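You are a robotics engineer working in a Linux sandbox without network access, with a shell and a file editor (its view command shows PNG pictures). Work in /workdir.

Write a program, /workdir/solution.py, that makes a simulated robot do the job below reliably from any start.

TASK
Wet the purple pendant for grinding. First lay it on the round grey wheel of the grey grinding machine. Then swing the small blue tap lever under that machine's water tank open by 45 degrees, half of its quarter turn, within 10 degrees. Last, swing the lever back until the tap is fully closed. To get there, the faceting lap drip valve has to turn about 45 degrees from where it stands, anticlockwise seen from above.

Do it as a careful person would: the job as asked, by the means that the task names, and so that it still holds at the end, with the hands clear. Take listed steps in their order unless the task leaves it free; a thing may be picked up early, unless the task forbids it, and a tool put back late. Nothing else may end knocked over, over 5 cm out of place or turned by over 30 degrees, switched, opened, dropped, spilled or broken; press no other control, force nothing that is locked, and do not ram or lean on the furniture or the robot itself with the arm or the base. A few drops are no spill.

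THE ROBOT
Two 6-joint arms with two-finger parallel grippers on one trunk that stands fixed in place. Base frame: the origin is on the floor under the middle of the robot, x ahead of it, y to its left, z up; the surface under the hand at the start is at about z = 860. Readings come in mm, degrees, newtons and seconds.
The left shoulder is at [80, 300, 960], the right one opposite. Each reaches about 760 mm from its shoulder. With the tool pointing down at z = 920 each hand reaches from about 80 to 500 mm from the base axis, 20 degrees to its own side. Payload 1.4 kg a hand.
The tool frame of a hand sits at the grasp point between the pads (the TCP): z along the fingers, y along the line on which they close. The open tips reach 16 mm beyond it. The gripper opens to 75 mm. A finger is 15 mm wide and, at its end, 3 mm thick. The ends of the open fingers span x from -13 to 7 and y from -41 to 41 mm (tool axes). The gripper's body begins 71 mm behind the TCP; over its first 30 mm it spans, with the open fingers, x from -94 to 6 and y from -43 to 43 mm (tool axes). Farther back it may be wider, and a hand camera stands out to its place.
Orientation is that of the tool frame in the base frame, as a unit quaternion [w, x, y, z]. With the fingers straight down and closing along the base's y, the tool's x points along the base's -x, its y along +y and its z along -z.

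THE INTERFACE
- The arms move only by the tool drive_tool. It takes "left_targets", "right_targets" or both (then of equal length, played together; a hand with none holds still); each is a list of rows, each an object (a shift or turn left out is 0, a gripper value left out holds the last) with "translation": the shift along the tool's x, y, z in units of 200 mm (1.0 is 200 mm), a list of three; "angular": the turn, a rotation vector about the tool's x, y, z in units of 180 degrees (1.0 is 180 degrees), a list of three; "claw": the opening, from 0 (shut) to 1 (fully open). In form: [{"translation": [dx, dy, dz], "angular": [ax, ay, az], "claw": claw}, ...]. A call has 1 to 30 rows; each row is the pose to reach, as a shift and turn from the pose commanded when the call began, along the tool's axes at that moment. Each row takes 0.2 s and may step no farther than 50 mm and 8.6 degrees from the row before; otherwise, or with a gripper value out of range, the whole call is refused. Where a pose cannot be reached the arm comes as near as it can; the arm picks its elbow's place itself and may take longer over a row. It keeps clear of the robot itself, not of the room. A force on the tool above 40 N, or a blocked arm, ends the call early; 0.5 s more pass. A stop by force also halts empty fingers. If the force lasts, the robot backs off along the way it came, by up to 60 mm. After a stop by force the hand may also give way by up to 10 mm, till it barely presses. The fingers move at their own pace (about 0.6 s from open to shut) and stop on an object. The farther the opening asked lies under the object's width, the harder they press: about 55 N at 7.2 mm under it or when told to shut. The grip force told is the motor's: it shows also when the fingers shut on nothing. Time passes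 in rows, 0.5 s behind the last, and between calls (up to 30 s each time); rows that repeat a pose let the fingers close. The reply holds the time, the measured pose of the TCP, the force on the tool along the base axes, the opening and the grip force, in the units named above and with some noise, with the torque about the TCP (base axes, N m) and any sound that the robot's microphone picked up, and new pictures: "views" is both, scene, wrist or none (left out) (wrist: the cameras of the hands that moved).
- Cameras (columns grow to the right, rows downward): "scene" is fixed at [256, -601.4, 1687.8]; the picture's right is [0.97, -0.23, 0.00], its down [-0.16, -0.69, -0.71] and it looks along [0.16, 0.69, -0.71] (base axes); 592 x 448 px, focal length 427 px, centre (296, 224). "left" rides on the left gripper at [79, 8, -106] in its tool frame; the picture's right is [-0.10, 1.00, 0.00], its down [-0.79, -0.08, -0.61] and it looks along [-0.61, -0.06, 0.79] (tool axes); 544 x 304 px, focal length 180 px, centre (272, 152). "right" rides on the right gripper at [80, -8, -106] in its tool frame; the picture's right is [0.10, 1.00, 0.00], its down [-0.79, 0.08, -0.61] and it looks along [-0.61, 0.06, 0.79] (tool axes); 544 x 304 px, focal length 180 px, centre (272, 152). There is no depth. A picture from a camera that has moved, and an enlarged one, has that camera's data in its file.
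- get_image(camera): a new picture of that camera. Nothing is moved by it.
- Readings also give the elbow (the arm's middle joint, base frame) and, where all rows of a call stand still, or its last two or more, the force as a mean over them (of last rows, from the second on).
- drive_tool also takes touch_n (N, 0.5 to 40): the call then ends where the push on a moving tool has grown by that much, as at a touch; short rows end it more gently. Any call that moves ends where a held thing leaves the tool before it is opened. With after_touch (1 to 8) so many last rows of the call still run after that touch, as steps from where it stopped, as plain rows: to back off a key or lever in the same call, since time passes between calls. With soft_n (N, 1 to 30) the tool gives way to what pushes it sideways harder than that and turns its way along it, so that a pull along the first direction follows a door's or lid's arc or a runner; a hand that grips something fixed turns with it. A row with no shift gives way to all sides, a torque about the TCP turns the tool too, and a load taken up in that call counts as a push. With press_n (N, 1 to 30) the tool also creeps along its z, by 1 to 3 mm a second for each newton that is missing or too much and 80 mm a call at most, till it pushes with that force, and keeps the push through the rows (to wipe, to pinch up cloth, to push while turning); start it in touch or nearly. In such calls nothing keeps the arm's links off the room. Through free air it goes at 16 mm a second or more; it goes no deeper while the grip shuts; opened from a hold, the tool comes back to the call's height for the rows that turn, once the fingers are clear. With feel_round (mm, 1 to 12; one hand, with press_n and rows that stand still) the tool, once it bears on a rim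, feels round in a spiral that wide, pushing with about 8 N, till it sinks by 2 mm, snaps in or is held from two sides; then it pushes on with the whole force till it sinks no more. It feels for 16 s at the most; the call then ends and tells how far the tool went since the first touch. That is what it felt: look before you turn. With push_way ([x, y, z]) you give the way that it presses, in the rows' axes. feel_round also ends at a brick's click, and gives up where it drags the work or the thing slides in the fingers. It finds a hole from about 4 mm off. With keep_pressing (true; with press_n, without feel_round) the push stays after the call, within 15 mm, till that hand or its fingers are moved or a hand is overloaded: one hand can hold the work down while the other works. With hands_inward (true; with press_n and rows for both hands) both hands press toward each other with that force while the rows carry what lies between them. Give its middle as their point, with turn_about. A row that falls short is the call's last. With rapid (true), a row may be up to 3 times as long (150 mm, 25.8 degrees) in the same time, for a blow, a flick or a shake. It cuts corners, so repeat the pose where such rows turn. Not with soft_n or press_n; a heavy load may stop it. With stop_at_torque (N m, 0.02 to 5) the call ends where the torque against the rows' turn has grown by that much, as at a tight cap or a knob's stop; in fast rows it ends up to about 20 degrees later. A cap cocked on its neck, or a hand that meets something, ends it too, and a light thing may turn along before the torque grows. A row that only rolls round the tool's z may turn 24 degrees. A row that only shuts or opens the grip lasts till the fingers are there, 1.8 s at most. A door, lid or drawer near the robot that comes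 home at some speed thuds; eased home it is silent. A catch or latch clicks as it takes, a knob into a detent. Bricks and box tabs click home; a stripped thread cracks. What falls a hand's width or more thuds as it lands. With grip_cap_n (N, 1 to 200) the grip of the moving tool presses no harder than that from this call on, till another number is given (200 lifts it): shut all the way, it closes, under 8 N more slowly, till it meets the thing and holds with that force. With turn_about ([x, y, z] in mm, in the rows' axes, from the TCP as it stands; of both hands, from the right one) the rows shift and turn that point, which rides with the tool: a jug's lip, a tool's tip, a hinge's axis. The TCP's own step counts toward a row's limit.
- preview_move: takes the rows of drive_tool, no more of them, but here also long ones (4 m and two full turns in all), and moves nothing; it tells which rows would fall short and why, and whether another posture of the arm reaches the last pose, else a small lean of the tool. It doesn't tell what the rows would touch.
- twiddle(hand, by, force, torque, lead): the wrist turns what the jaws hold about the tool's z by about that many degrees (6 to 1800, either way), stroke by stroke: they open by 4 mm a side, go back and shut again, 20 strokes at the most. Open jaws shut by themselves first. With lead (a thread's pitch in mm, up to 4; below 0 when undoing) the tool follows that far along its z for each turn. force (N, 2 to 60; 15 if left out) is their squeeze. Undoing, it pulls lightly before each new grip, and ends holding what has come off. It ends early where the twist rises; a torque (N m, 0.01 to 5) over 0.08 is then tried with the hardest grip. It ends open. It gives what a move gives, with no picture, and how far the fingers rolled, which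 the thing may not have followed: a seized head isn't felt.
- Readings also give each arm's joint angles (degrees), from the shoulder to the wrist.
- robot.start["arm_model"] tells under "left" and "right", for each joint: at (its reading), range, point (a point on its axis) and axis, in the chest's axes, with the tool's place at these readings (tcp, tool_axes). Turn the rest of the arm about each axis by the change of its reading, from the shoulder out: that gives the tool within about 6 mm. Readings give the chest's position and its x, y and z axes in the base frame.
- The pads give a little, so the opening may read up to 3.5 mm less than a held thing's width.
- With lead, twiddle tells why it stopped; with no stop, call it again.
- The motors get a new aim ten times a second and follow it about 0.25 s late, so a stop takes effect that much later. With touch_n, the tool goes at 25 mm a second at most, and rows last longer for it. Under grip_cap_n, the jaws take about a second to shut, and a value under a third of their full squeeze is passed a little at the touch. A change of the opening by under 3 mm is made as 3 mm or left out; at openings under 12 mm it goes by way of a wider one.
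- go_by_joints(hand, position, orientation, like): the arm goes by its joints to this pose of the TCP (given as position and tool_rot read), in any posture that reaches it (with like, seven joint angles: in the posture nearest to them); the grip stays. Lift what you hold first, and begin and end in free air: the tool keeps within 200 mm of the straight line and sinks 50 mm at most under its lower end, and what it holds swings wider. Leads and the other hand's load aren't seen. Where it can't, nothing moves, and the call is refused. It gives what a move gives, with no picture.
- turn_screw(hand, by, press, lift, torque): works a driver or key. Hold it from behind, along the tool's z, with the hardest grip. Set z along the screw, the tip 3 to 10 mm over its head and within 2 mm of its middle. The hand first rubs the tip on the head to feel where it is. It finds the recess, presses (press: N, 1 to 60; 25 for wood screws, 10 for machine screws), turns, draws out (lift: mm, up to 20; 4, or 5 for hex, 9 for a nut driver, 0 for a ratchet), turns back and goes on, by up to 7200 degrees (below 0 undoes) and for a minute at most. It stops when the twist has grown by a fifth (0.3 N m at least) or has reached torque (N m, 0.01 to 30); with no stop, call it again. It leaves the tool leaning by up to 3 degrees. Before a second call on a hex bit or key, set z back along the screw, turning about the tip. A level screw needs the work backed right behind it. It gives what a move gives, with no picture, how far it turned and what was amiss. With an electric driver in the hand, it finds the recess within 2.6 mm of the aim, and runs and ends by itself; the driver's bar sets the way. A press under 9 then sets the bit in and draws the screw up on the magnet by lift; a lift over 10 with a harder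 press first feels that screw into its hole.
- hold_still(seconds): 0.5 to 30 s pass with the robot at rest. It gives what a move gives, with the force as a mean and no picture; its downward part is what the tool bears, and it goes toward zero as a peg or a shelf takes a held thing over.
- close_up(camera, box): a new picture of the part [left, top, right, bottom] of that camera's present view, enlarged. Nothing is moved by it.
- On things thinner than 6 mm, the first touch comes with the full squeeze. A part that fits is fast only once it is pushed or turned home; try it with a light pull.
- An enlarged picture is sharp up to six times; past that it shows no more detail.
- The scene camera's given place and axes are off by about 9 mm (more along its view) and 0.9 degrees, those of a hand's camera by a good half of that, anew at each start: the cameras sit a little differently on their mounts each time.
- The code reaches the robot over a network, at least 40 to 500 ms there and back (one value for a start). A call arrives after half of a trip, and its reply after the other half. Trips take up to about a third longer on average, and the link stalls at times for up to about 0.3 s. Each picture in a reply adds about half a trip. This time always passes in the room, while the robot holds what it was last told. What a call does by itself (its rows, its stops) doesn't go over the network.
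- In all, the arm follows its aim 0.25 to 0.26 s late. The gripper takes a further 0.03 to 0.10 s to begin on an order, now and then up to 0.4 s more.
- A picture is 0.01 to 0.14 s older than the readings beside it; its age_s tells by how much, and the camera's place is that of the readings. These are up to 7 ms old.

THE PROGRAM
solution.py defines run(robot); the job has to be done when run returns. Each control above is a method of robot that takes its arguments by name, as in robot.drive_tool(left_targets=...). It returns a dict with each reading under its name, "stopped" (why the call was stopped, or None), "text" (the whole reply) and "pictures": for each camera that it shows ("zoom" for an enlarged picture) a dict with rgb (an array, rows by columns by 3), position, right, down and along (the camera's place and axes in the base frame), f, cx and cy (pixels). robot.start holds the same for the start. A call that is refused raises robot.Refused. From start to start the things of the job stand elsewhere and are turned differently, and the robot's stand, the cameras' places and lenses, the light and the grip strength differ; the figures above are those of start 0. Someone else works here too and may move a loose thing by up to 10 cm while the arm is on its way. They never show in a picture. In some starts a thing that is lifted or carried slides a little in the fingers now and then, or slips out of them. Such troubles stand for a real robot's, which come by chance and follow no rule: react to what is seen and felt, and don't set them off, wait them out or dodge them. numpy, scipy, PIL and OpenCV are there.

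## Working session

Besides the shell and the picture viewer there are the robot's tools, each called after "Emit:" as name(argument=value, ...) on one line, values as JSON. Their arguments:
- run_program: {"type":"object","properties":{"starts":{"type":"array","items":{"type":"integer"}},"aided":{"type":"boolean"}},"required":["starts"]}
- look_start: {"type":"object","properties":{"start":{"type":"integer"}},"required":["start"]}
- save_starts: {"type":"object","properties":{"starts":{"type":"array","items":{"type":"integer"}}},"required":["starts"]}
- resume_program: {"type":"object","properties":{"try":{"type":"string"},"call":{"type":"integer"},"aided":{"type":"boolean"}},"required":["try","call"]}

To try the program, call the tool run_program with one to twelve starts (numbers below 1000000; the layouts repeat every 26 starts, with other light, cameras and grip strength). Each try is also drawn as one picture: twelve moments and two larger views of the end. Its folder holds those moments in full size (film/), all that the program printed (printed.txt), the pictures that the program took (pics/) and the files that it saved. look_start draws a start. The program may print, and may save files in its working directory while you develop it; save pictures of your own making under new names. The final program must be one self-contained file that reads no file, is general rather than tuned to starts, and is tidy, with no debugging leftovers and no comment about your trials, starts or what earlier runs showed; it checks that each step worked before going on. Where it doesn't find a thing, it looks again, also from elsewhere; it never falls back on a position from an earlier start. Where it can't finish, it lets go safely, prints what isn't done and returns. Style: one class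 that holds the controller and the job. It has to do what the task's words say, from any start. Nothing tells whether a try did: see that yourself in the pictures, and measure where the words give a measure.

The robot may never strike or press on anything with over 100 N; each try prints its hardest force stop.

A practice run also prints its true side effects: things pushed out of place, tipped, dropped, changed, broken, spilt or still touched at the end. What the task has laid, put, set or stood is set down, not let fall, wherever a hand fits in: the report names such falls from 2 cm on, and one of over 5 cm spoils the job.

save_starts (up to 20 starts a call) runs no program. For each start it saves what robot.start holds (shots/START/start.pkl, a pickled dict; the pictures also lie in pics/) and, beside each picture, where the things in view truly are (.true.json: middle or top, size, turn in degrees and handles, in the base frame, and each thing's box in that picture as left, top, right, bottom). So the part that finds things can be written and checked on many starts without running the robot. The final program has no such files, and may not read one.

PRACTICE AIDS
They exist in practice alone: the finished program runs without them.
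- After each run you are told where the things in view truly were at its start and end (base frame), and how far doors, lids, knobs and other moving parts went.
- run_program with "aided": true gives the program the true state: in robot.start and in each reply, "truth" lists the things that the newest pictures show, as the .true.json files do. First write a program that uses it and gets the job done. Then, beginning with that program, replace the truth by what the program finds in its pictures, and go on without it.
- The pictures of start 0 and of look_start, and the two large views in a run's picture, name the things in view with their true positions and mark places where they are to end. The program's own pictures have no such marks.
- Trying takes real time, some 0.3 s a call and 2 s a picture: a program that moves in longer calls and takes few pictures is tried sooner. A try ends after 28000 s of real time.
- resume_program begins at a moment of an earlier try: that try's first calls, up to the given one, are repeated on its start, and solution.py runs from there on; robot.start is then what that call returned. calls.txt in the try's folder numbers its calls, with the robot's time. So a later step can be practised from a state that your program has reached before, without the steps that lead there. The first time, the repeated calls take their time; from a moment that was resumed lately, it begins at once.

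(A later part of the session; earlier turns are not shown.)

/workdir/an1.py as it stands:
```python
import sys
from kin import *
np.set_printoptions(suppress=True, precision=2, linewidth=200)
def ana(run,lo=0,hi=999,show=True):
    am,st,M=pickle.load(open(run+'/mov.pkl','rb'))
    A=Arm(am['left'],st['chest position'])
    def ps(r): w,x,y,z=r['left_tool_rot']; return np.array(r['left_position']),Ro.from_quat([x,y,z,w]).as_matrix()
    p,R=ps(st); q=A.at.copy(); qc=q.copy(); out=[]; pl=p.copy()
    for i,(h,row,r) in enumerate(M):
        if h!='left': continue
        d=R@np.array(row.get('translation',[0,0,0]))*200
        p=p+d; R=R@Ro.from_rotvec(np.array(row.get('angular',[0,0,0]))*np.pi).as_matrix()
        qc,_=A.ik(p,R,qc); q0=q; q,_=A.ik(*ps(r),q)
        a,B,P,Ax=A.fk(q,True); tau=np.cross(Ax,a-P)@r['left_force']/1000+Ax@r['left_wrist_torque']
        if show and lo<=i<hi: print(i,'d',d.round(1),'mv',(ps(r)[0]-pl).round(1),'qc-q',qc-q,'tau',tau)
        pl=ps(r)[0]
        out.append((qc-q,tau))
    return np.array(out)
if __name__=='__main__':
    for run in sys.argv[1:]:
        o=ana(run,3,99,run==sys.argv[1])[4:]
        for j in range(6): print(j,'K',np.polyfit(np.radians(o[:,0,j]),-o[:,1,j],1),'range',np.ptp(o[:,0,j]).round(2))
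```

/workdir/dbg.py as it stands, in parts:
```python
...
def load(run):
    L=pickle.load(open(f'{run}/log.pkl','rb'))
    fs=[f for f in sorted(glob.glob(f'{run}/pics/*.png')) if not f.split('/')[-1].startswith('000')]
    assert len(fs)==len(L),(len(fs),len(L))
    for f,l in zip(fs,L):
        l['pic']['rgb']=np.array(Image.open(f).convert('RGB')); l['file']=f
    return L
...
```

Emit:
run_program(starts=[20,6], aided=true)

```text
start 20: the program ran to its end; ended at 184 s after 143 calls; force stops 0; side effects: none; picture: runs/010_start20/film.png
truly, at the start (base frame, mm): dull pendant middle [383.0, 77.0, 867.0], turned -120.0 degrees; faceting lap wheel middle [660.0, 160.0, 947.0], turned to 0.0 degrees (shut 0.0, open 360.0); faceting lap drip valve middle [725.0, 235.0, 1045.0], turned to 0.0 degrees (shut 0.0, open 90.0); dull pendant middle [410.0, 372.0, 867.0], turned 90.0 degrees; bead drill power switch middle [488.0, -420.0, 926.0], turned to -28.0 degrees (shut -28.0, open 28.0); faceting lap power switch middle [478.0, 270.0, 946.0], turned to -28.0 degrees (shut -28.0, open 28.0); dull pendant middle [505.0, 372.0, 867.0], turned 90.0 degrees; dop stick middle [410.0, -65.0, 918.0], turned 90.0 degrees; dull pendant middle [505.0, 432.0, 867.0], turned 90.0 degrees; dop stick middle [505.0, -65.0, 918.0], turned 90.0 degrees; machine bench second drawer middle [457.0, 100.0, 755.0], slid to 0.0 (shut 0.0, open 320.0); drill bits tin middle [742.0, -305.0, 887.0], turned -78.0 degrees; coolant bottle middle [644.0, 405.0, 921.0], turned -90.0 degrees; coolant cap middle [644.0, 405.0, 978.0], turned -90.0 degrees; fine grit tin middle [742.0, 385.0, 887.0], turned -112.0 degrees
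truly, at the end (base frame, mm): dull pendant middle [628.0, 172.0, 961.0], turned -85.0 degrees; faceting lap wheel middle [660.0, 160.0, 947.0], turned to -5.6 degrees (shut 0.0, open 360.0); faceting lap drip valve middle [725.0, 235.0, 1045.0], turned to 0.0 degrees (shut 0.0, open 90.0); faceting lap power switch middle [478.0, 270.0, 946.0], turned to -28.0 degrees (shut -28.0, open 28.0); dull pendant middle [410.0, 372.0, 867.0], turned 90.0 degrees; bead drill power switch middle [488.0, -420.0, 926.0], turned to -28.0 degrees (shut -28.0, open 28.0); dull pendant middle [505.0, 372.0, 867.0], turned 90.0 degrees; dull pendant middle [505.0, 432.0, 867.0], turned 90.0 degrees; shell disc middle [410.0, -695.0, 863.0], turned 90.0 degrees; bead drill ram middle [620.0, -500.0, 1055.0], slid to -0.0 (shut 0.0, open 35.0); bead drill chuck middle [620.0, -500.0, 998.0], turned to 0.0 degrees (shut 0.0, open 360.0); coolant cap middle [644.0, 405.0, 978.0], turned -90.0 degrees; coolant bottle middle [644.0, 405.0, 921.0], turned -90.0 degrees; bead drill lever middle [584.0, -573.0, 1193.0], turned to -0.0 degrees (shut 0.0, open 60.0); shell disc middle [505.0, -695.0, 863.0], turned 90.0 degrees; shell disc middle [410.0, -755.0, 863.0], turned 90.0 degrees
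truly, parts that move: faceting lap wheel turns from 0 (shut) to 360 (open) degrees: 0 at the start, -5.6 to 0 on the way, -5.6 at the end; faceting lap drip valve turns from 0 (shut) to 90 (open) degrees: 0 at the start, 0 to 41.4 on the way, 0 at the end; bead drill power switch turns from -28 (shut) to 28 (open) degrees: -28 at the start, -28 to -28 on the way, -28 at the end; faceting lap power switch turns from -28 (shut) to 28 (open) degrees: -28 at the start, -28 to -28 on the way, -28 at the end; machine bench second drawer slides from 0 (shut) to 320 (open) mm: 0 at the start, 0 to 0 on the way, 0 at the end; bead drill ram slides from 0 (shut) to 35 (open) mm: -0 at the start, -0 to -0 on the way, -0 at the end; bead drill lever turns from 0 (shut) to 60 (open) degrees: -0 at the start, -0 to -0 on the way, -0 at the end; bead drill chuck turns from 0 (shut) to 360 (open) degrees: 0 at the start, 0 to 0 on the way, 0 at the end

start 6: the program ran to its end; ended at 322 s after 302 calls; force stops 1, the hardest at 40 N; side effects: none; picture: runs/010_start6/film.png
truly, at the start (base frame, mm): dull pendant middle [400.0, 122.0, 867.0], turned -109.0 degrees; faceting lap wheel middle [660.0, 110.0, 947.0], turned to 0.0 degrees (shut 0.0, open 360.0); faceting lap drip valve middle [725.0, 185.0, 1045.0], turned to 0.0 degrees (shut 0.0, open 90.0); dop stick middle [410.0, -115.0, 918.0], turned 90.0 degrees; faceting lap power switch middle [478.0, 220.0, 946.0], turned to -28.0 degrees (shut -28.0, open 28.0); bead drill power switch middle [488.0, -470.0, 926.0], turned to -28.0 degrees (shut -28.0, open 28.0); dop stick middle [505.0, -115.0, 918.0], turned 90.0 degrees; dull pendant middle [410.0, 527.0, 867.0], turned 90.0 degrees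; dull pendant middle [505.0, 527.0, 867.0], turned 90.0 degrees; machine bench second drawer middle [457.0, 50.0, 755.0], slid to 0.0 (shut 0.0, open 320.0); coolant bottle middle [644.0, 355.0, 921.0], turned -90.0 degrees; drill bits tin middle [742.0, -355.0, 887.0], turned -78.0 degrees; dull pendant middle [505.0, 587.0, 867.0], turned 90.0 degrees; coolant cap middle [644.0, 355.0, 978.0], turned -90.0 degrees; bead drill chuck middle [620.0, -550.0, 998.0], turned to 0.0 degrees (shut 0.0, open 360.0); bead drill ram middle [620.0, -550.0, 1055.0], slid to -0.0 (shut 0.0, open 35.0)
truly, at the end (base frame, mm): dull pendant middle [626.0, 123.0, 961.0], turned -85.0 degrees; faceting lap wheel middle [660.0, 110.0, 947.0], turned to -0.0 degrees (shut 0.0, open 360.0); faceting lap drip valve middle [725.0, 185.0, 1045.0], turned to 69.8 degrees (shut 0.0, open 90.0); coolant cap middle [644.0, 355.0, 978.0], turned -90.0 degrees; coolant bottle middle [644.0, 355.0, 921.0], turned -90.0 degrees; fine grit tin middle [742.0, 335.0, 887.0], turned -112.0 degrees; faceting lap power switch middle [478.0, 220.0, 946.0], turned to -28.0 degrees (shut -28.0, open 28.0); bead drill power switch middle [488.0, -470.0, 926.0], turned to -28.0 degrees (shut -28.0, open 28.0); coarse grit tin middle [840.0, 335.0, 887.0], turned -112.0 degrees; faceting lap cord middle [800.0, -68.0, 883.0]; bead drill ram middle [620.0, -550.0, 1055.0], slid to -0.0 (shut 0.0, open 35.0); bead drill chuck middle [620.0, -550.0, 998.0], turned to 0.0 degrees (shut 0.0, open 360.0); shell disc middle [410.0, -745.0, 863.0], turned 90.0 degrees; faceting lap plug middle [898.0, -90.0, 1000.0], turned -90.0 degrees; bead drill lever middle [584.0, -623.0, 1193.0], turned to -0.0 degrees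 (shut 0.0, open 60.0); dop stick middle [505.0, -115.0, 918.0], turned 90.0 degrees
truly, parts that move: faceting lap wheel turns from 0 (shut) to 360 (open) degrees: 0 at the start, 0 to 0 on the way, -0 at the end; faceting lap drip valve turns from 0 (shut) to 90 (open) degrees: 0 at the start, 0 to 75.1 on the way, 69.8 at the end; faceting lap power switch turns from -28 (shut) to 28 (open) degrees: -28 at the start, -28 to -28 on the way, -28 at the end; bead drill power switch turns from -28 (shut) to 28 (open) degrees: -28 at the start, -28 to -28 on the way, -28 at the end; machine bench second drawer slides from 0 (shut) to 320 (open) mm: 0 at the start, 0 to 0 on the way, 0 at the end; bead drill chuck turns from 0 (shut) to 360 (open) degrees: 0 at the start, 0 to 0 on the way, 0 at the end; bead drill ram slides from 0 (shut) to 35 (open) mm: -0 at the start, -0 to -0 on the way, -0 at the end; bead drill lever turns from 0 (shut) to 60 (open) degrees: -0 at the start, -0 to -0 on the way, -0 at the end
Stopped: the tap lever stays at 71 degrees. Not done: close the tap.
```

```bash
cd /workdir && cat > lev.sh <<'E'
#!/bin/bash
sed -n '/plan_push/,$p' $1/dev.txt | grep -E '^  c|measure_lever|swing_lever|face_tap' | sed -E 's/ +/ /g; s/ gap [0-9.]+//; s/ at \[[^]]*\]//; s/ el [0-9.]+//; s/# measure_lever/  >/; s/ t[0-9.]+ [lr] d//; s/angle //; s/\[ /[/g' | awk '/^  >/{printf "%s",$0;next}{printf "\n%s",$0}'
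E
./lev.sh runs/010_start20 | sed -n '8,75p'; echo; echo ======; ./lev.sh runs/010_start6 | sed -n '12,80p'
```

```text
# face_tap left 
 c70 [-9.6 -1.7 1.4] F [5.1, -0.9, -1.9] 
 c71 [-4.2 -1. 11.8] F [6.2, -0.9, 0.4] 
 c72 [-0.9 -0.3 -3.4] F [7.2, -0.8, 0.6] 
 c73 [1.6 -0.2 2.7] F [2.7, 0.3, -0.7] 
 c74 [1.6 -0.2 2.7] F [1.4, -1.0, -0.1] 
 c75 [13. 0.2 1.3] F [-4.4, 0.7, 0.2] 
 c76 [2.2 0.5 -21.4] F [3.3, 0.0, 0.6] 
 c77 [-0.7 0.2 3. ] F [-3.9, 0.3, -0.3] 
 c78 [-0.9 0.2 3.2] F [1.7, 0.3, -0.5]   > 0.0 true 0.0 tip [-16.2 -13.3 -1.3]
 c80 [7.2 -0.2 1.3] F [-5.9, 0.3, -0.9] 
 c81 [1.7 0.4 -1.9] F [-6.1, 0.6, -1.1]   > 0.2 true 0.0 tip [-9.4 -14.5 0.3]
 c83 [2.6 0.6 -0.2] F [-7.2, 0.4, -1.8]   > 0.5 true 0.0 tip [-7.1 -14.6 -1.6]
 c85 [2.5 -0.3 -0.7] F [-11.2, 1.8, -0.6]   > 0.7 true 0.1 tip [-6.9 -14.8 -1.6]
 c87 [2.4 -1.3 0.1] F [-14.6, 2.8, -0.2]   > 0.8 true 0.1 tip [-6.9 -14.8 -1.6]
 c89 [2.4 -1.4 0.2] F [-16.0, 3.0, 0.3]   > 1.9 true 1.2 tip [-6.6 -14.9 -1.6]
 c91 [2.5 -0.1 0.2] F [-12.5, 1.2, 0.7]   > 10.5 true 9.8 tip [-4.2 -15.3 -1.6]
 c93 [2.9 4. 0.2] F [-16.2, 0.3, 0.0]   > 20.2 true 19.5 tip [-1.5 -15.5 -1.7]
 c95 [3.3 7.7 -0.2] F [-15.8, -0.5, -1.5]   > 32.6 true 31.7 tip [2.3 -15.6 -1.8]
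 c97 [2.2 7.8 -0.2] F [-14.3, -0.2, 0.5]   > 41.6 true 40.3 tip [5.8 -15.8 -2.3]
 c99 [1.6 7.9 0. ] F [-11.1, -2.3, -0.7]   > 42.9 true 41.3 tip [6.9 -16.4 -2.7]
 c101 [-4.7 -23. -1.4] F [-2.7, 0.2, 1.5] 
 c102 [-13.6 1.3 0. ] F [6.7, -1.3, 0.4] 
 c103 [-34.3 0.1 -0.1] F [6.0, -0.5, -1.2] 
 c104 [-0.3 -3.4 5.8] F [6.5, -1.3, 0.8]   > 42.2 true 41.4 tip [-34.9 -11.3 -9.7]
# swing_lever 
 c107 [6.4 28.2 9.8] F [4.0, -1.5, -1.7] 
 c108 [1.8 1.4 4.8] F [-6.6, 0.7, -2.4] 
 c109 [0.5 1.3 -1.7] F [2.3, -1.8, -1.7] 
 c110 [0.3 -0.7 -3.5] F [0.1, -0.8, -0.8] 
 c111 [0.4 -0.3 -2.7] F [-1.8, -0.1, -1.7] 
 c112 [0.4 0.1 -2.8] F [-2.2, -0.1, -0.4] 
 c113 [-0.1 -0.3 -3.8] F [2.1, -0.8, 1.6]   > 42.6 true 41.4 tip [-27.8 14.8 4.7]
 c115 [9.1 1.9 -4.5] F [-5.7, 0.5, -1.3] 
 c116 [2.6 0.2 5.1] F [-5.0, -0.5, -0.6]   > 42.4 true 41.1 tip [-18.6 16.7 1.1]
 c118 [2.5 0. -0.8] F [-10.3, 0.5, -1.1]   > 42.3 true 41.1 tip [-18.6 16.7 1.1]
 c120 [3.1 6.4 0.1] F [-13.5, -0.5, 0.1]   > 42.2 true 41.1 tip [-18.6 16.9 1.2]
 c122 [2.9 3.7 -0.1] F [-15.0, -1.0, -0.1]   > 42.2 true 41.0 tip [-18.4 16.8 1.1]
 c124 [2.8 2.7 0.2] F [-17.0, -0.9, 0.3]   > 38.1 true 36.9 tip [-17.2 17.7 0.9]
 c126 [2.7 1.8 0.3] F [-14.1, -0.6, 0.4]   > 23.0 true 21.8 tip [-13.2 21.3 0.8]
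 c128 [1.8 -7.6 -0. ] F [-11.2, 0.9, 1.0]   > 15.7 true 14.7 tip [-11. 22.7 0.8]
 c130 [1.6 -3.1 0.2] F [-13.1, 1.5, 0.1]   > 8.5 true 7.8 tip [-8.7 23.8 0.8]
 c132 [1. -5. 0.] F [-15.7, 1.8, 0.4]   > 0.8 true 0.9 tip [-6.5 25.1 0.9]
 c134 [0.8 -7. -0.4] F [-14.6, 3.0, -0.3]   > 0.2 true -0.0 tip [-6.2 25. 0.9]
 c136 [1.5 0. 0.3] F [-17.4, 2.1, -0.3]   > 0.2 true -0.0 tip [-6.4 25.2 1. ]
 c138 [-4.6 11.3 0.7] F [-1.7, -0.3, 3.3] 
 c139 [-15.7 1.5 -0. ] F [6.5, -0.8, 0.6] 
 c140 [-18.1 0.3 -0.4] F [6.3, -0.7, -0.4]   > -0.5 true 0.0 tip [-34.8 24.6 -8. ]
# swing_lever 
 c142 [-165.1 1.7 38.2] F [6.6, 0.0, 1.4] 
 c143 [-176. 42. -33.3] F [1.5, -0.2, -1.1] 
======
 c65 [6. 0.4 -11.7] F [-5.6, 1.8, -1.3] 
 c66 [0.9 0.4 3.1] F [-4.0, 1.5, -0.8]   > -0.5 true 0.0 tip [-17.7 -13. 2.3]
 c68 [8.6 -0.5 -2.2] F [-5.6, -0.2, -1.7] 
 c69 [-0.1 1.3 -1.2] F [-6.8, 2.4, -0.6]   > 0.1 true 0.0 tip [-8.7 -14.7 -0.7]
 c71 [2.7 0.7 0.5] F [-8.9, 1.6, -1.4]   > 0.8 true 0.5 tip [-7.9 -14.4 -0.7]
 c73 [2.5 -0.2 -0.2] F [-11.0, 2.1, 0.0]   > 0.7 true 0.5 tip [-7.9 -14.3 -0.6]
 c75 [2.4 -0.8 -0.1] F [-14.0, 2.9, -0.6]   > 0.9 true 0.6 tip [-7.7 -14.5 -0.7]
 c77 [2.5 -0.1 0.2] F [-15.3, 2.6, -0.8]   > 5.9 true 5.5 tip [-6.3 -14.8 -0.7]
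 c79 [2.9 2.1 -0.1] F [-14.3, 2.4, 0.2]   > 16.0 true 15.3 tip [-3.3 -15.3 -0.8]
 c81 [3.5 5.1 -0. ] F [-14.5, 0.6, -0.4]   > 24.2 true 23.3 tip [-0.7 -15.4 -1.1]
 c83 [3.7 6.5 0.4] F [-12.4, 1.2, 0.4]   > 40.4 true 39.1 tip [4.5 -15.3 -1.4]
 c85 [2.2 7.7 0.2] F [-7.4, -1.5, 2.2]   > 41.5 true 40.2 tip [5.4 -15.6 -1.3]
 c87 [-0.6 -8. 0.1] F [-10.0, 1.0, 0.6]   > 45.5 true 44.2 tip [8.1 -16.5 -2.3]
 c89 [-4.3 -12.2 -1.2] F [-6.6, 2.1, 1.3] 
 c90 [-13.2 2.3 -0. ] F [5.6, -2.3, 0.6] 
 c91 [-36.6 0.2 -0.2] F [5.1, -1.3, -0.5] 
 c92 [1.6 -4.7 6.2] F [4.6, -0.8, -0.8]   > 45.4 true 44.6 tip [-34.6 -8.3 -12.6]
# swing_lever 
 c95 [6.1 24.7 12.5] F [0.5, -0.5, -2.7] 
 c96 [1.7 4.3 2.3] F [-0.1, -1.4, -3.4] 
 c97 [0.8 -0.2 -0.4] F [-0.5, -1.1, -2.5] 
 c98 [0. -0.1 -4. ] F [2.0, -1.0, 0.0] 
 c99 [0.1 0.2 -3.9] F [5.3, -2.0, 0.9] 
 c100 [-0.1 0.1 -4.3] F [2.3, -0.1, 2.0] 
 c101 [0.3 -0.3 -2.4] F [-1.0, 0.4, 0.9]   > 45.9 true 44.6 tip [-29.8 14. 2.6]
 c103 [10.4 2. -2.6] F [-5.5, 0.5, -0.9] 
 c104 [1.5 1.3 -0.4] F [-7.9, 0.0, -1.5]   > 45.7 true 44.6 tip [-20.6 16.1 0.6]
 c106 [2.5 0. -0.4] F [-9.4, 1.1, -1.0]   > 45.8 true 44.6 tip [-20.4 16.1 0.7]
 c108 [3. 2.7 -0.3] F [-17.3, 3.1, -0.6]   > 45.6 true 44.6 tip [-20.3 16.1 0.7]
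 c110 [3.9 7.4 -0.5] F [-16.4, 0.1, 0.8]   > 45.6 true 44.5 tip [-20.3 16.2 0.8]
 c112 [3.3 4.1 0.1] F [-16.8, -0.3, 0.7]   > 35.1 true 34.2 tip [-17.6 18.7 0.5]
 c114 [2.5 0. 0. ] F [-13.2, 0.5, 1.1]   > 19.1 true 18.0 tip [-13. 22.3 0.4]
 c116 [1.2 -6.3 0.4] F [-12.4, 2.3, -0.2]   > 5.9 true 5.4 tip [-8.7 24.3 0.3]
 c118 [1. -2.7 0.1] F [-12.8, 2.4, -0.2]   > 2.3 true 2.1 tip [-7.8 25. 0.3]
 c120 [1.1 -2.5 0.1] F [-15.5, 3.6, 0.8]   > 0.2 true -0.0 tip [-6.6 24.7 0.2]
 c122 [1.2 -1.7 0. ] F [-16.6, 3.4, 0.2]   > 0.1 true -0.0 tip [-7.5 25.5 0.6]
 c124 [0.7 -4.5 -0.3] F [-17.3, 3.4, 1.3]   > 0.1 true -0.0 tip [-7.8 25.8 0.7]
 c126 [-3.5 8.8 0.4] F [-5.6, -1.0, 4.2] 
 c127 [-15.1 2.7 0. ] F [5.1, -2.2, 0.5] 
 c128 [-18.8 0.3 -0.7] F [1.1, 0.1, -0.5] 
 c129 [-0.4 -0.4 -5.3] F [4.8, -1.2, -0.1]   > -3.3 true 0.0 tip [-38.2 33.3 -15.8]
# swing_lever 
 c131 [7.7 -46.5 16. ] F [-7.9, 3.1, -2.4] 
 c132 [1.7 -1.4 -9.2] F [-4.0, 1.3, -0.1] 
 c133 [11.9 -1.1 -0.9] F [-9.4, 2.5, -2.2]   > -1.0 true 0.0 tip [-15. -18.4 -0.1]
 c135 [5.8 5. 0.1] F [-5.5, 0.9, -2.2] 
 c136 [1. 5.5 0.5] F [-3.5, 0.4, 0.6]   > 0.1 true 0.0 tip [-8.5 -14.8 -0.6]
 c138 [1.7 0.9 0.4] F [-7.9, 1.5, -0.6]   > 0.3 true 0.0 tip [-8. -14.5 -0.5]
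 c140 [1.5 -0.3 -0.2] F [-9.9, 1.8, -0.9]   > 0.2 true 0.1 tip [-8. -14.4 -0.5]
 c142 [1.4 -0.5 -0.1] F [-11.6, 2.2, -1.6]   > 0.4 true 0.1 tip [-7.9 -14.5 -0.5]
 c144 [1.5 -0.1 -0.1] F [-13.3, 2.3, -0.6]   > 0.5 true 0.2 tip [-7.9 -14.5 -0.5]
 c146 [1.5 -0.2 -0. ] F [-15.4, 3.4, 0.5]   > 4.5 true 4.1 tip [-6.7 -14.9 -0.5]
 c148 [2.1 3.2 -0.2] F [-14.8, 0.8, 0.9]   > 8.2 true 7.7 tip [-5.7 -15. -0.5]
 c150 [1.9 2.2 0.3] F [-15.0, 0.7, 0.4]   > 9.4 true 8.9 tip [-5.2 -15.1 -0.6]
 c152 [1.8 1.3 0. ] F [-14.5, 1.4, 1.2]   > 17.3 true 16.6 tip [-3. -15.3 -0.6]
 c154 [2.6 5.9 -0.1] F [-14.2, -0.2, 1.5]   > 24.1 true 23.0 tip [-0.7 -15.5 -0.9]
 c156 [2.9 7.6 0.4] F [-14.2, -1.1, -0.3]   > 32.1 true 30.7 tip [1.5 -15. -0.8]
 c158 [2.9 7.6 -0.1] F [-14.6, -0.1, 0.2]   > 40.1 true 38.7 tip [3.6 -14.2 -0.7]
 c160 [2.9 7.6 -0. ] F [-12.2, -2.7, 1.2]   > 47.8 true 46.5 tip [6.8 -14.1 -1.4]
 c162 [2.9 7.6 0.4] F [-13.1, -2.8, -0.1]   > 55.9 true 54.6 tip [10. -13.6 -1.9]
 c164 [2.9 7.6 0.3] F [-12.4, -3.9, -0.3]   > 60.6 true 59.2 tip [11.6 -12.7 -1.9]
 c166 [1.5 -0.3 0. ] F [-11.6, -3.4, -0.5]   > 66.8 true 64.9 tip [13.7 -11.4 -1.8]
 c168 [0.9 -3.4 -0.3] F [-12.4, -3.2, -1.4]   > 70.1 true 68.2 tip [15.9 -11.2 -2.1]
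 c170 [2.3 4.4 0.1] F [-12.5, -2.7, -1.5]   > 70.1 true 68.2 tip [15.9 -11.2 -2.1]
 c172 [1.7 1.2 -0. ] F [-13.7, -3.9, 0.1]   > 70.2 true 68.2 tip [16. -11.2 -2.2]
 c174 [1.7 1. -0.1] F [-15.5, -3.0, -0.6]   > 70.1 true 68.2 tip [16.9 -11.7 -2.1]
 c176 [1.5 -0.2 -0.1] F [-20.2, -2.4, -1.7]   > 70.2 true 68.3 tip [17.7 -12. -1.9]
 c178 [1.5 -0.3 -0.2] F [-15.9, -3.3, -0.2]   > 70.1 true 68.3 tip [18.7 -12.6 -1.9]
 c180 [1.5 0.1 0.4] F [-13.9, -4.0, 0.0]   > 70.2 true 68.3 tip [20.3 -13.2 -1.5]
```

```bash
cd /workdir && python3 - <<'E' | sed 's/  */ /g' | cut -c1-130
from an1 import *
am,st,M=pickle.load(open('runs/010_start20/mov.pkl','rb')); print(len(M))
o=ana('runs/010_start20',len(M)-46,len(M)-17)
E
```

```text
89
43 d [-0.9 -0.3 -3.4] mv [-2.5 -0.1 -6.1] qc-q [ 0.22 -0.86 0.19 0.01 0.2 -0.17] tau [-0.11 0.2 -1.3 -0.76 -0.14 -0.1 ]
44 d [ 1.6 -0.2 2.7] mv [0. 0. 0.] qc-q [ 0.2 -0.7 -0.3 -0.08 0.15 -0.08] tau [-0.39 0.61 -0.06 -0.09 -0. 0.01]
45 d [ 1.6 -0.2 2.7] mv [ 0.6 -0.5 1.4] qc-q [ 0.15 -0.56 -0.71 0.05 0.14 -0.04] tau [ 0.53 0.26 -0.1 -0.04 -0.19 -0.03]
46 d [13. 0.2 1.5] mv [10.8 -0.3 22.7] qc-q [ 0.04 1.25 -0.69 0.4 0.01 -0.13] tau [-0.07 -0.58 0.42 0.3 0.12 0.07]
47 d [ 1.9 0.6 -21.5] mv [ 2.9 0.3 -24.4] qc-q [ 0.05 0.84 -0.23 -0.23 0.09 0.09] tau [-0.29 -0.07 -0.66 -0.37 0.03 -0.1 ]
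48 d [-0.6 0.2 3. ] mv [ 0.2 0. -0.2] qc-q [ 0.07 0.38 0.27 -0.85 0.18 0.32] tau [ 0.12 -0.12 0.66 0.41 0.07 0.09]
49 d [-0.9 0.2 3.2] mv [ 0.4 -0.2 2.6] qc-q [ 0.02 0.04 0.67 -0.84 0.03 0.18] tau [-0.31 0.47 0.05 -0. 0.02 -0.03]
50 d [ 7.2 -0.2 1.3] mv [ 5.5 -0.6 3.2] qc-q [-0.08 0.6 -0.35 0.2 -0.1 0.02] tau [0.29 0.08 1.16 0.69 0.06 0.13]
51 d [ 1.7 0.4 -1.9] mv [ 1.3 -0.1 -1.5] qc-q [-0.16 0.66 -0.24 -0.09 -0.23 -0.08] tau [0.12 0.2 1.28 0.77 0.11 0.14]
52 d [ 2.6 0.6 -0.2] mv [ 2.6 0.1 -2. ] qc-q [-0.25 0.51 -0.31 0.02 -0.43 -0.15] tau [0.3 0.51 1.68 0.96 0.09 0.24]
53 d [ 2.5 -0.3 -0.7] mv [0.3 0.1 0.1] qc-q [-0.2 1. -0.52 -0.73 -0.27 -0.14] tau [-0.26 -0.62 1.6 1.05 0.34 0.26]
54 d [ 2.4 -1.3 0.1] mv [ 0.2 -0.1 0.2] qc-q [-0.14 1.45 -0.8 -1.41 -0.27 -0.11] tau [-0.57 -1.17 1.83 1.29 0.5 0.21]
55 d [ 2.4 -1.4 0.2] mv [ 0.3 -0.4 0.2] qc-q [-0.15 1.75 -0.72 -2.5 -0.51 -0.1 ] tau [-0.57 -1.6 1.76 1.36 0.54 0.26]
56 d [ 2.5 -0.1 0.3] mv [ 2. -0.6 0.2] qc-q [-0.25 1.84 -0.92 -2.41 -0.74 -0.06] tau [ 0.34 -1.51 1.13 0.96 0.21 0.15]
57 d [2.9 4. 0.3] mv [ 3. 0.1 -0.2] qc-q [-0.68 1.63 -0.69 -2.42 -1.13 -0.22] tau [ 1.11 -1.39 1.79 1.38 0.2 0.26]
58 d [ 3.3 7.7 -0.2] mv [ 3.6 1. -0.3] qc-q [-0.95 1.52 -0.55 -2.3 -0.03 -0.6 ] tau [ 1.58 -0.14 2.64 1.9 -0.03 0.37]
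59 d [ 2.2 7.8 -0.1] mv [ 3.2 0.7 -0.3] qc-q [-1.22 1.18 0.02 -2.48 1.18 -0.66] tau [ 1.27 -1.28 1.55 1.37 -0.05 0.31]
60 d [1.3 7.9 0.2] mv [0.7 1.2 0.2] qc-q [-1.56 1.3 -0.27 -2.17 2.1 -0.69] tau [ 2.4 -0.47 1.47 1.06 -0.43 0.23]
61 d [ -3.4 -23.2 -2. ] mv [-1. -2.5 0.5] qc-q [ 0.05 1.53 -0.76 -1.35 1.5 0.2 ] tau [ 0.14 -1.1 -0.3 0.01 -0.01 0. ]
62 d [-13.6 1. -0.1] mv [-5.6 1.7 -9.6] qc-q [-0.03 -0.79 0.47 0.31 0.48 0.24] tau [ 0.33 0.22 -1.07 -0.7 -0.27 -0.12]
63 d [-34.3 -0.2 -0.1] mv [-34. 3.5 -5.9] qc-q [ 0.26 -1.23 0.62 -0.4 0.28 0.31] tau [-0.08 1.18 -0.31 -0.21 -0.2 -0.12]
64 d [-0.4 -3.3 5.8] mv [-1.3 -3.5 7.2] qc-q [ 0.19 -0.98 0.65 -0.82 0.12 0.43] tau [ 0.3 0.05 -1.31 -0.7 -0.24 -0.18]
65 d [ 6.2 28.3 9.6] mv [ 4.5 26.7 4.9] qc-q [-0.13 -0.93 -0.38 0.12 -0.37 -0.3 ] tau [ 0.67 1.27 0.1 -0.07 -0.25 0.03]
66 d [1.7 1.4 4.8] mv [2.4 0.1 6.5] qc-q [-0.22 -0.94 -0.3 0.37 -0.33 -0.23] tau [-0.19 0.89 2.02 1.07 0.21 0.3 ]
67 d [ 0.6 1.3 -1.7] mv [0.2 2. 1.8] qc-q [-0.1 -0.59 -0.33 0.39 -0.07 -0.07] tau [ 0.95 1.2 0.4 0.11 -0.28 0.05]
68 d [ 0.4 -0.7 -3.5] mv [-0.1 -0.4 -0.8] qc-q [-0.05 -0.35 -0.05 -0.14 0.03 -0.09] tau [ 0.54 0.44 0.28 0.1 -0.2 0.05]
69 d [ 0.5 -0.3 -2.7] mv [ 0. -0.4 0.1] qc-q [-0.06 -0.12 0.26 -0.69 0.08 -0.13] tau [ 0.16 0.92 1.07 0.56 -0.03 0.11]
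70 d [ 0.5 0.1 -2.8] mv [0.5 0.4 1. ] qc-q [-0.03 0.11 0.53 -0.92 0.09 -0.1 ] tau [ 0.17 0.13 0.55 0.34 -0.01 0.09]
71 d [-0.1 -0.3 -3.8] mv [ 0.3 -0.2 -0.3] qc-q [ 0. 0.37 0.1 0.18 0.18 -0.1 ] tau [ 0.38 -0.72 -0.98 -0.46 -0.11 -0.09]
```

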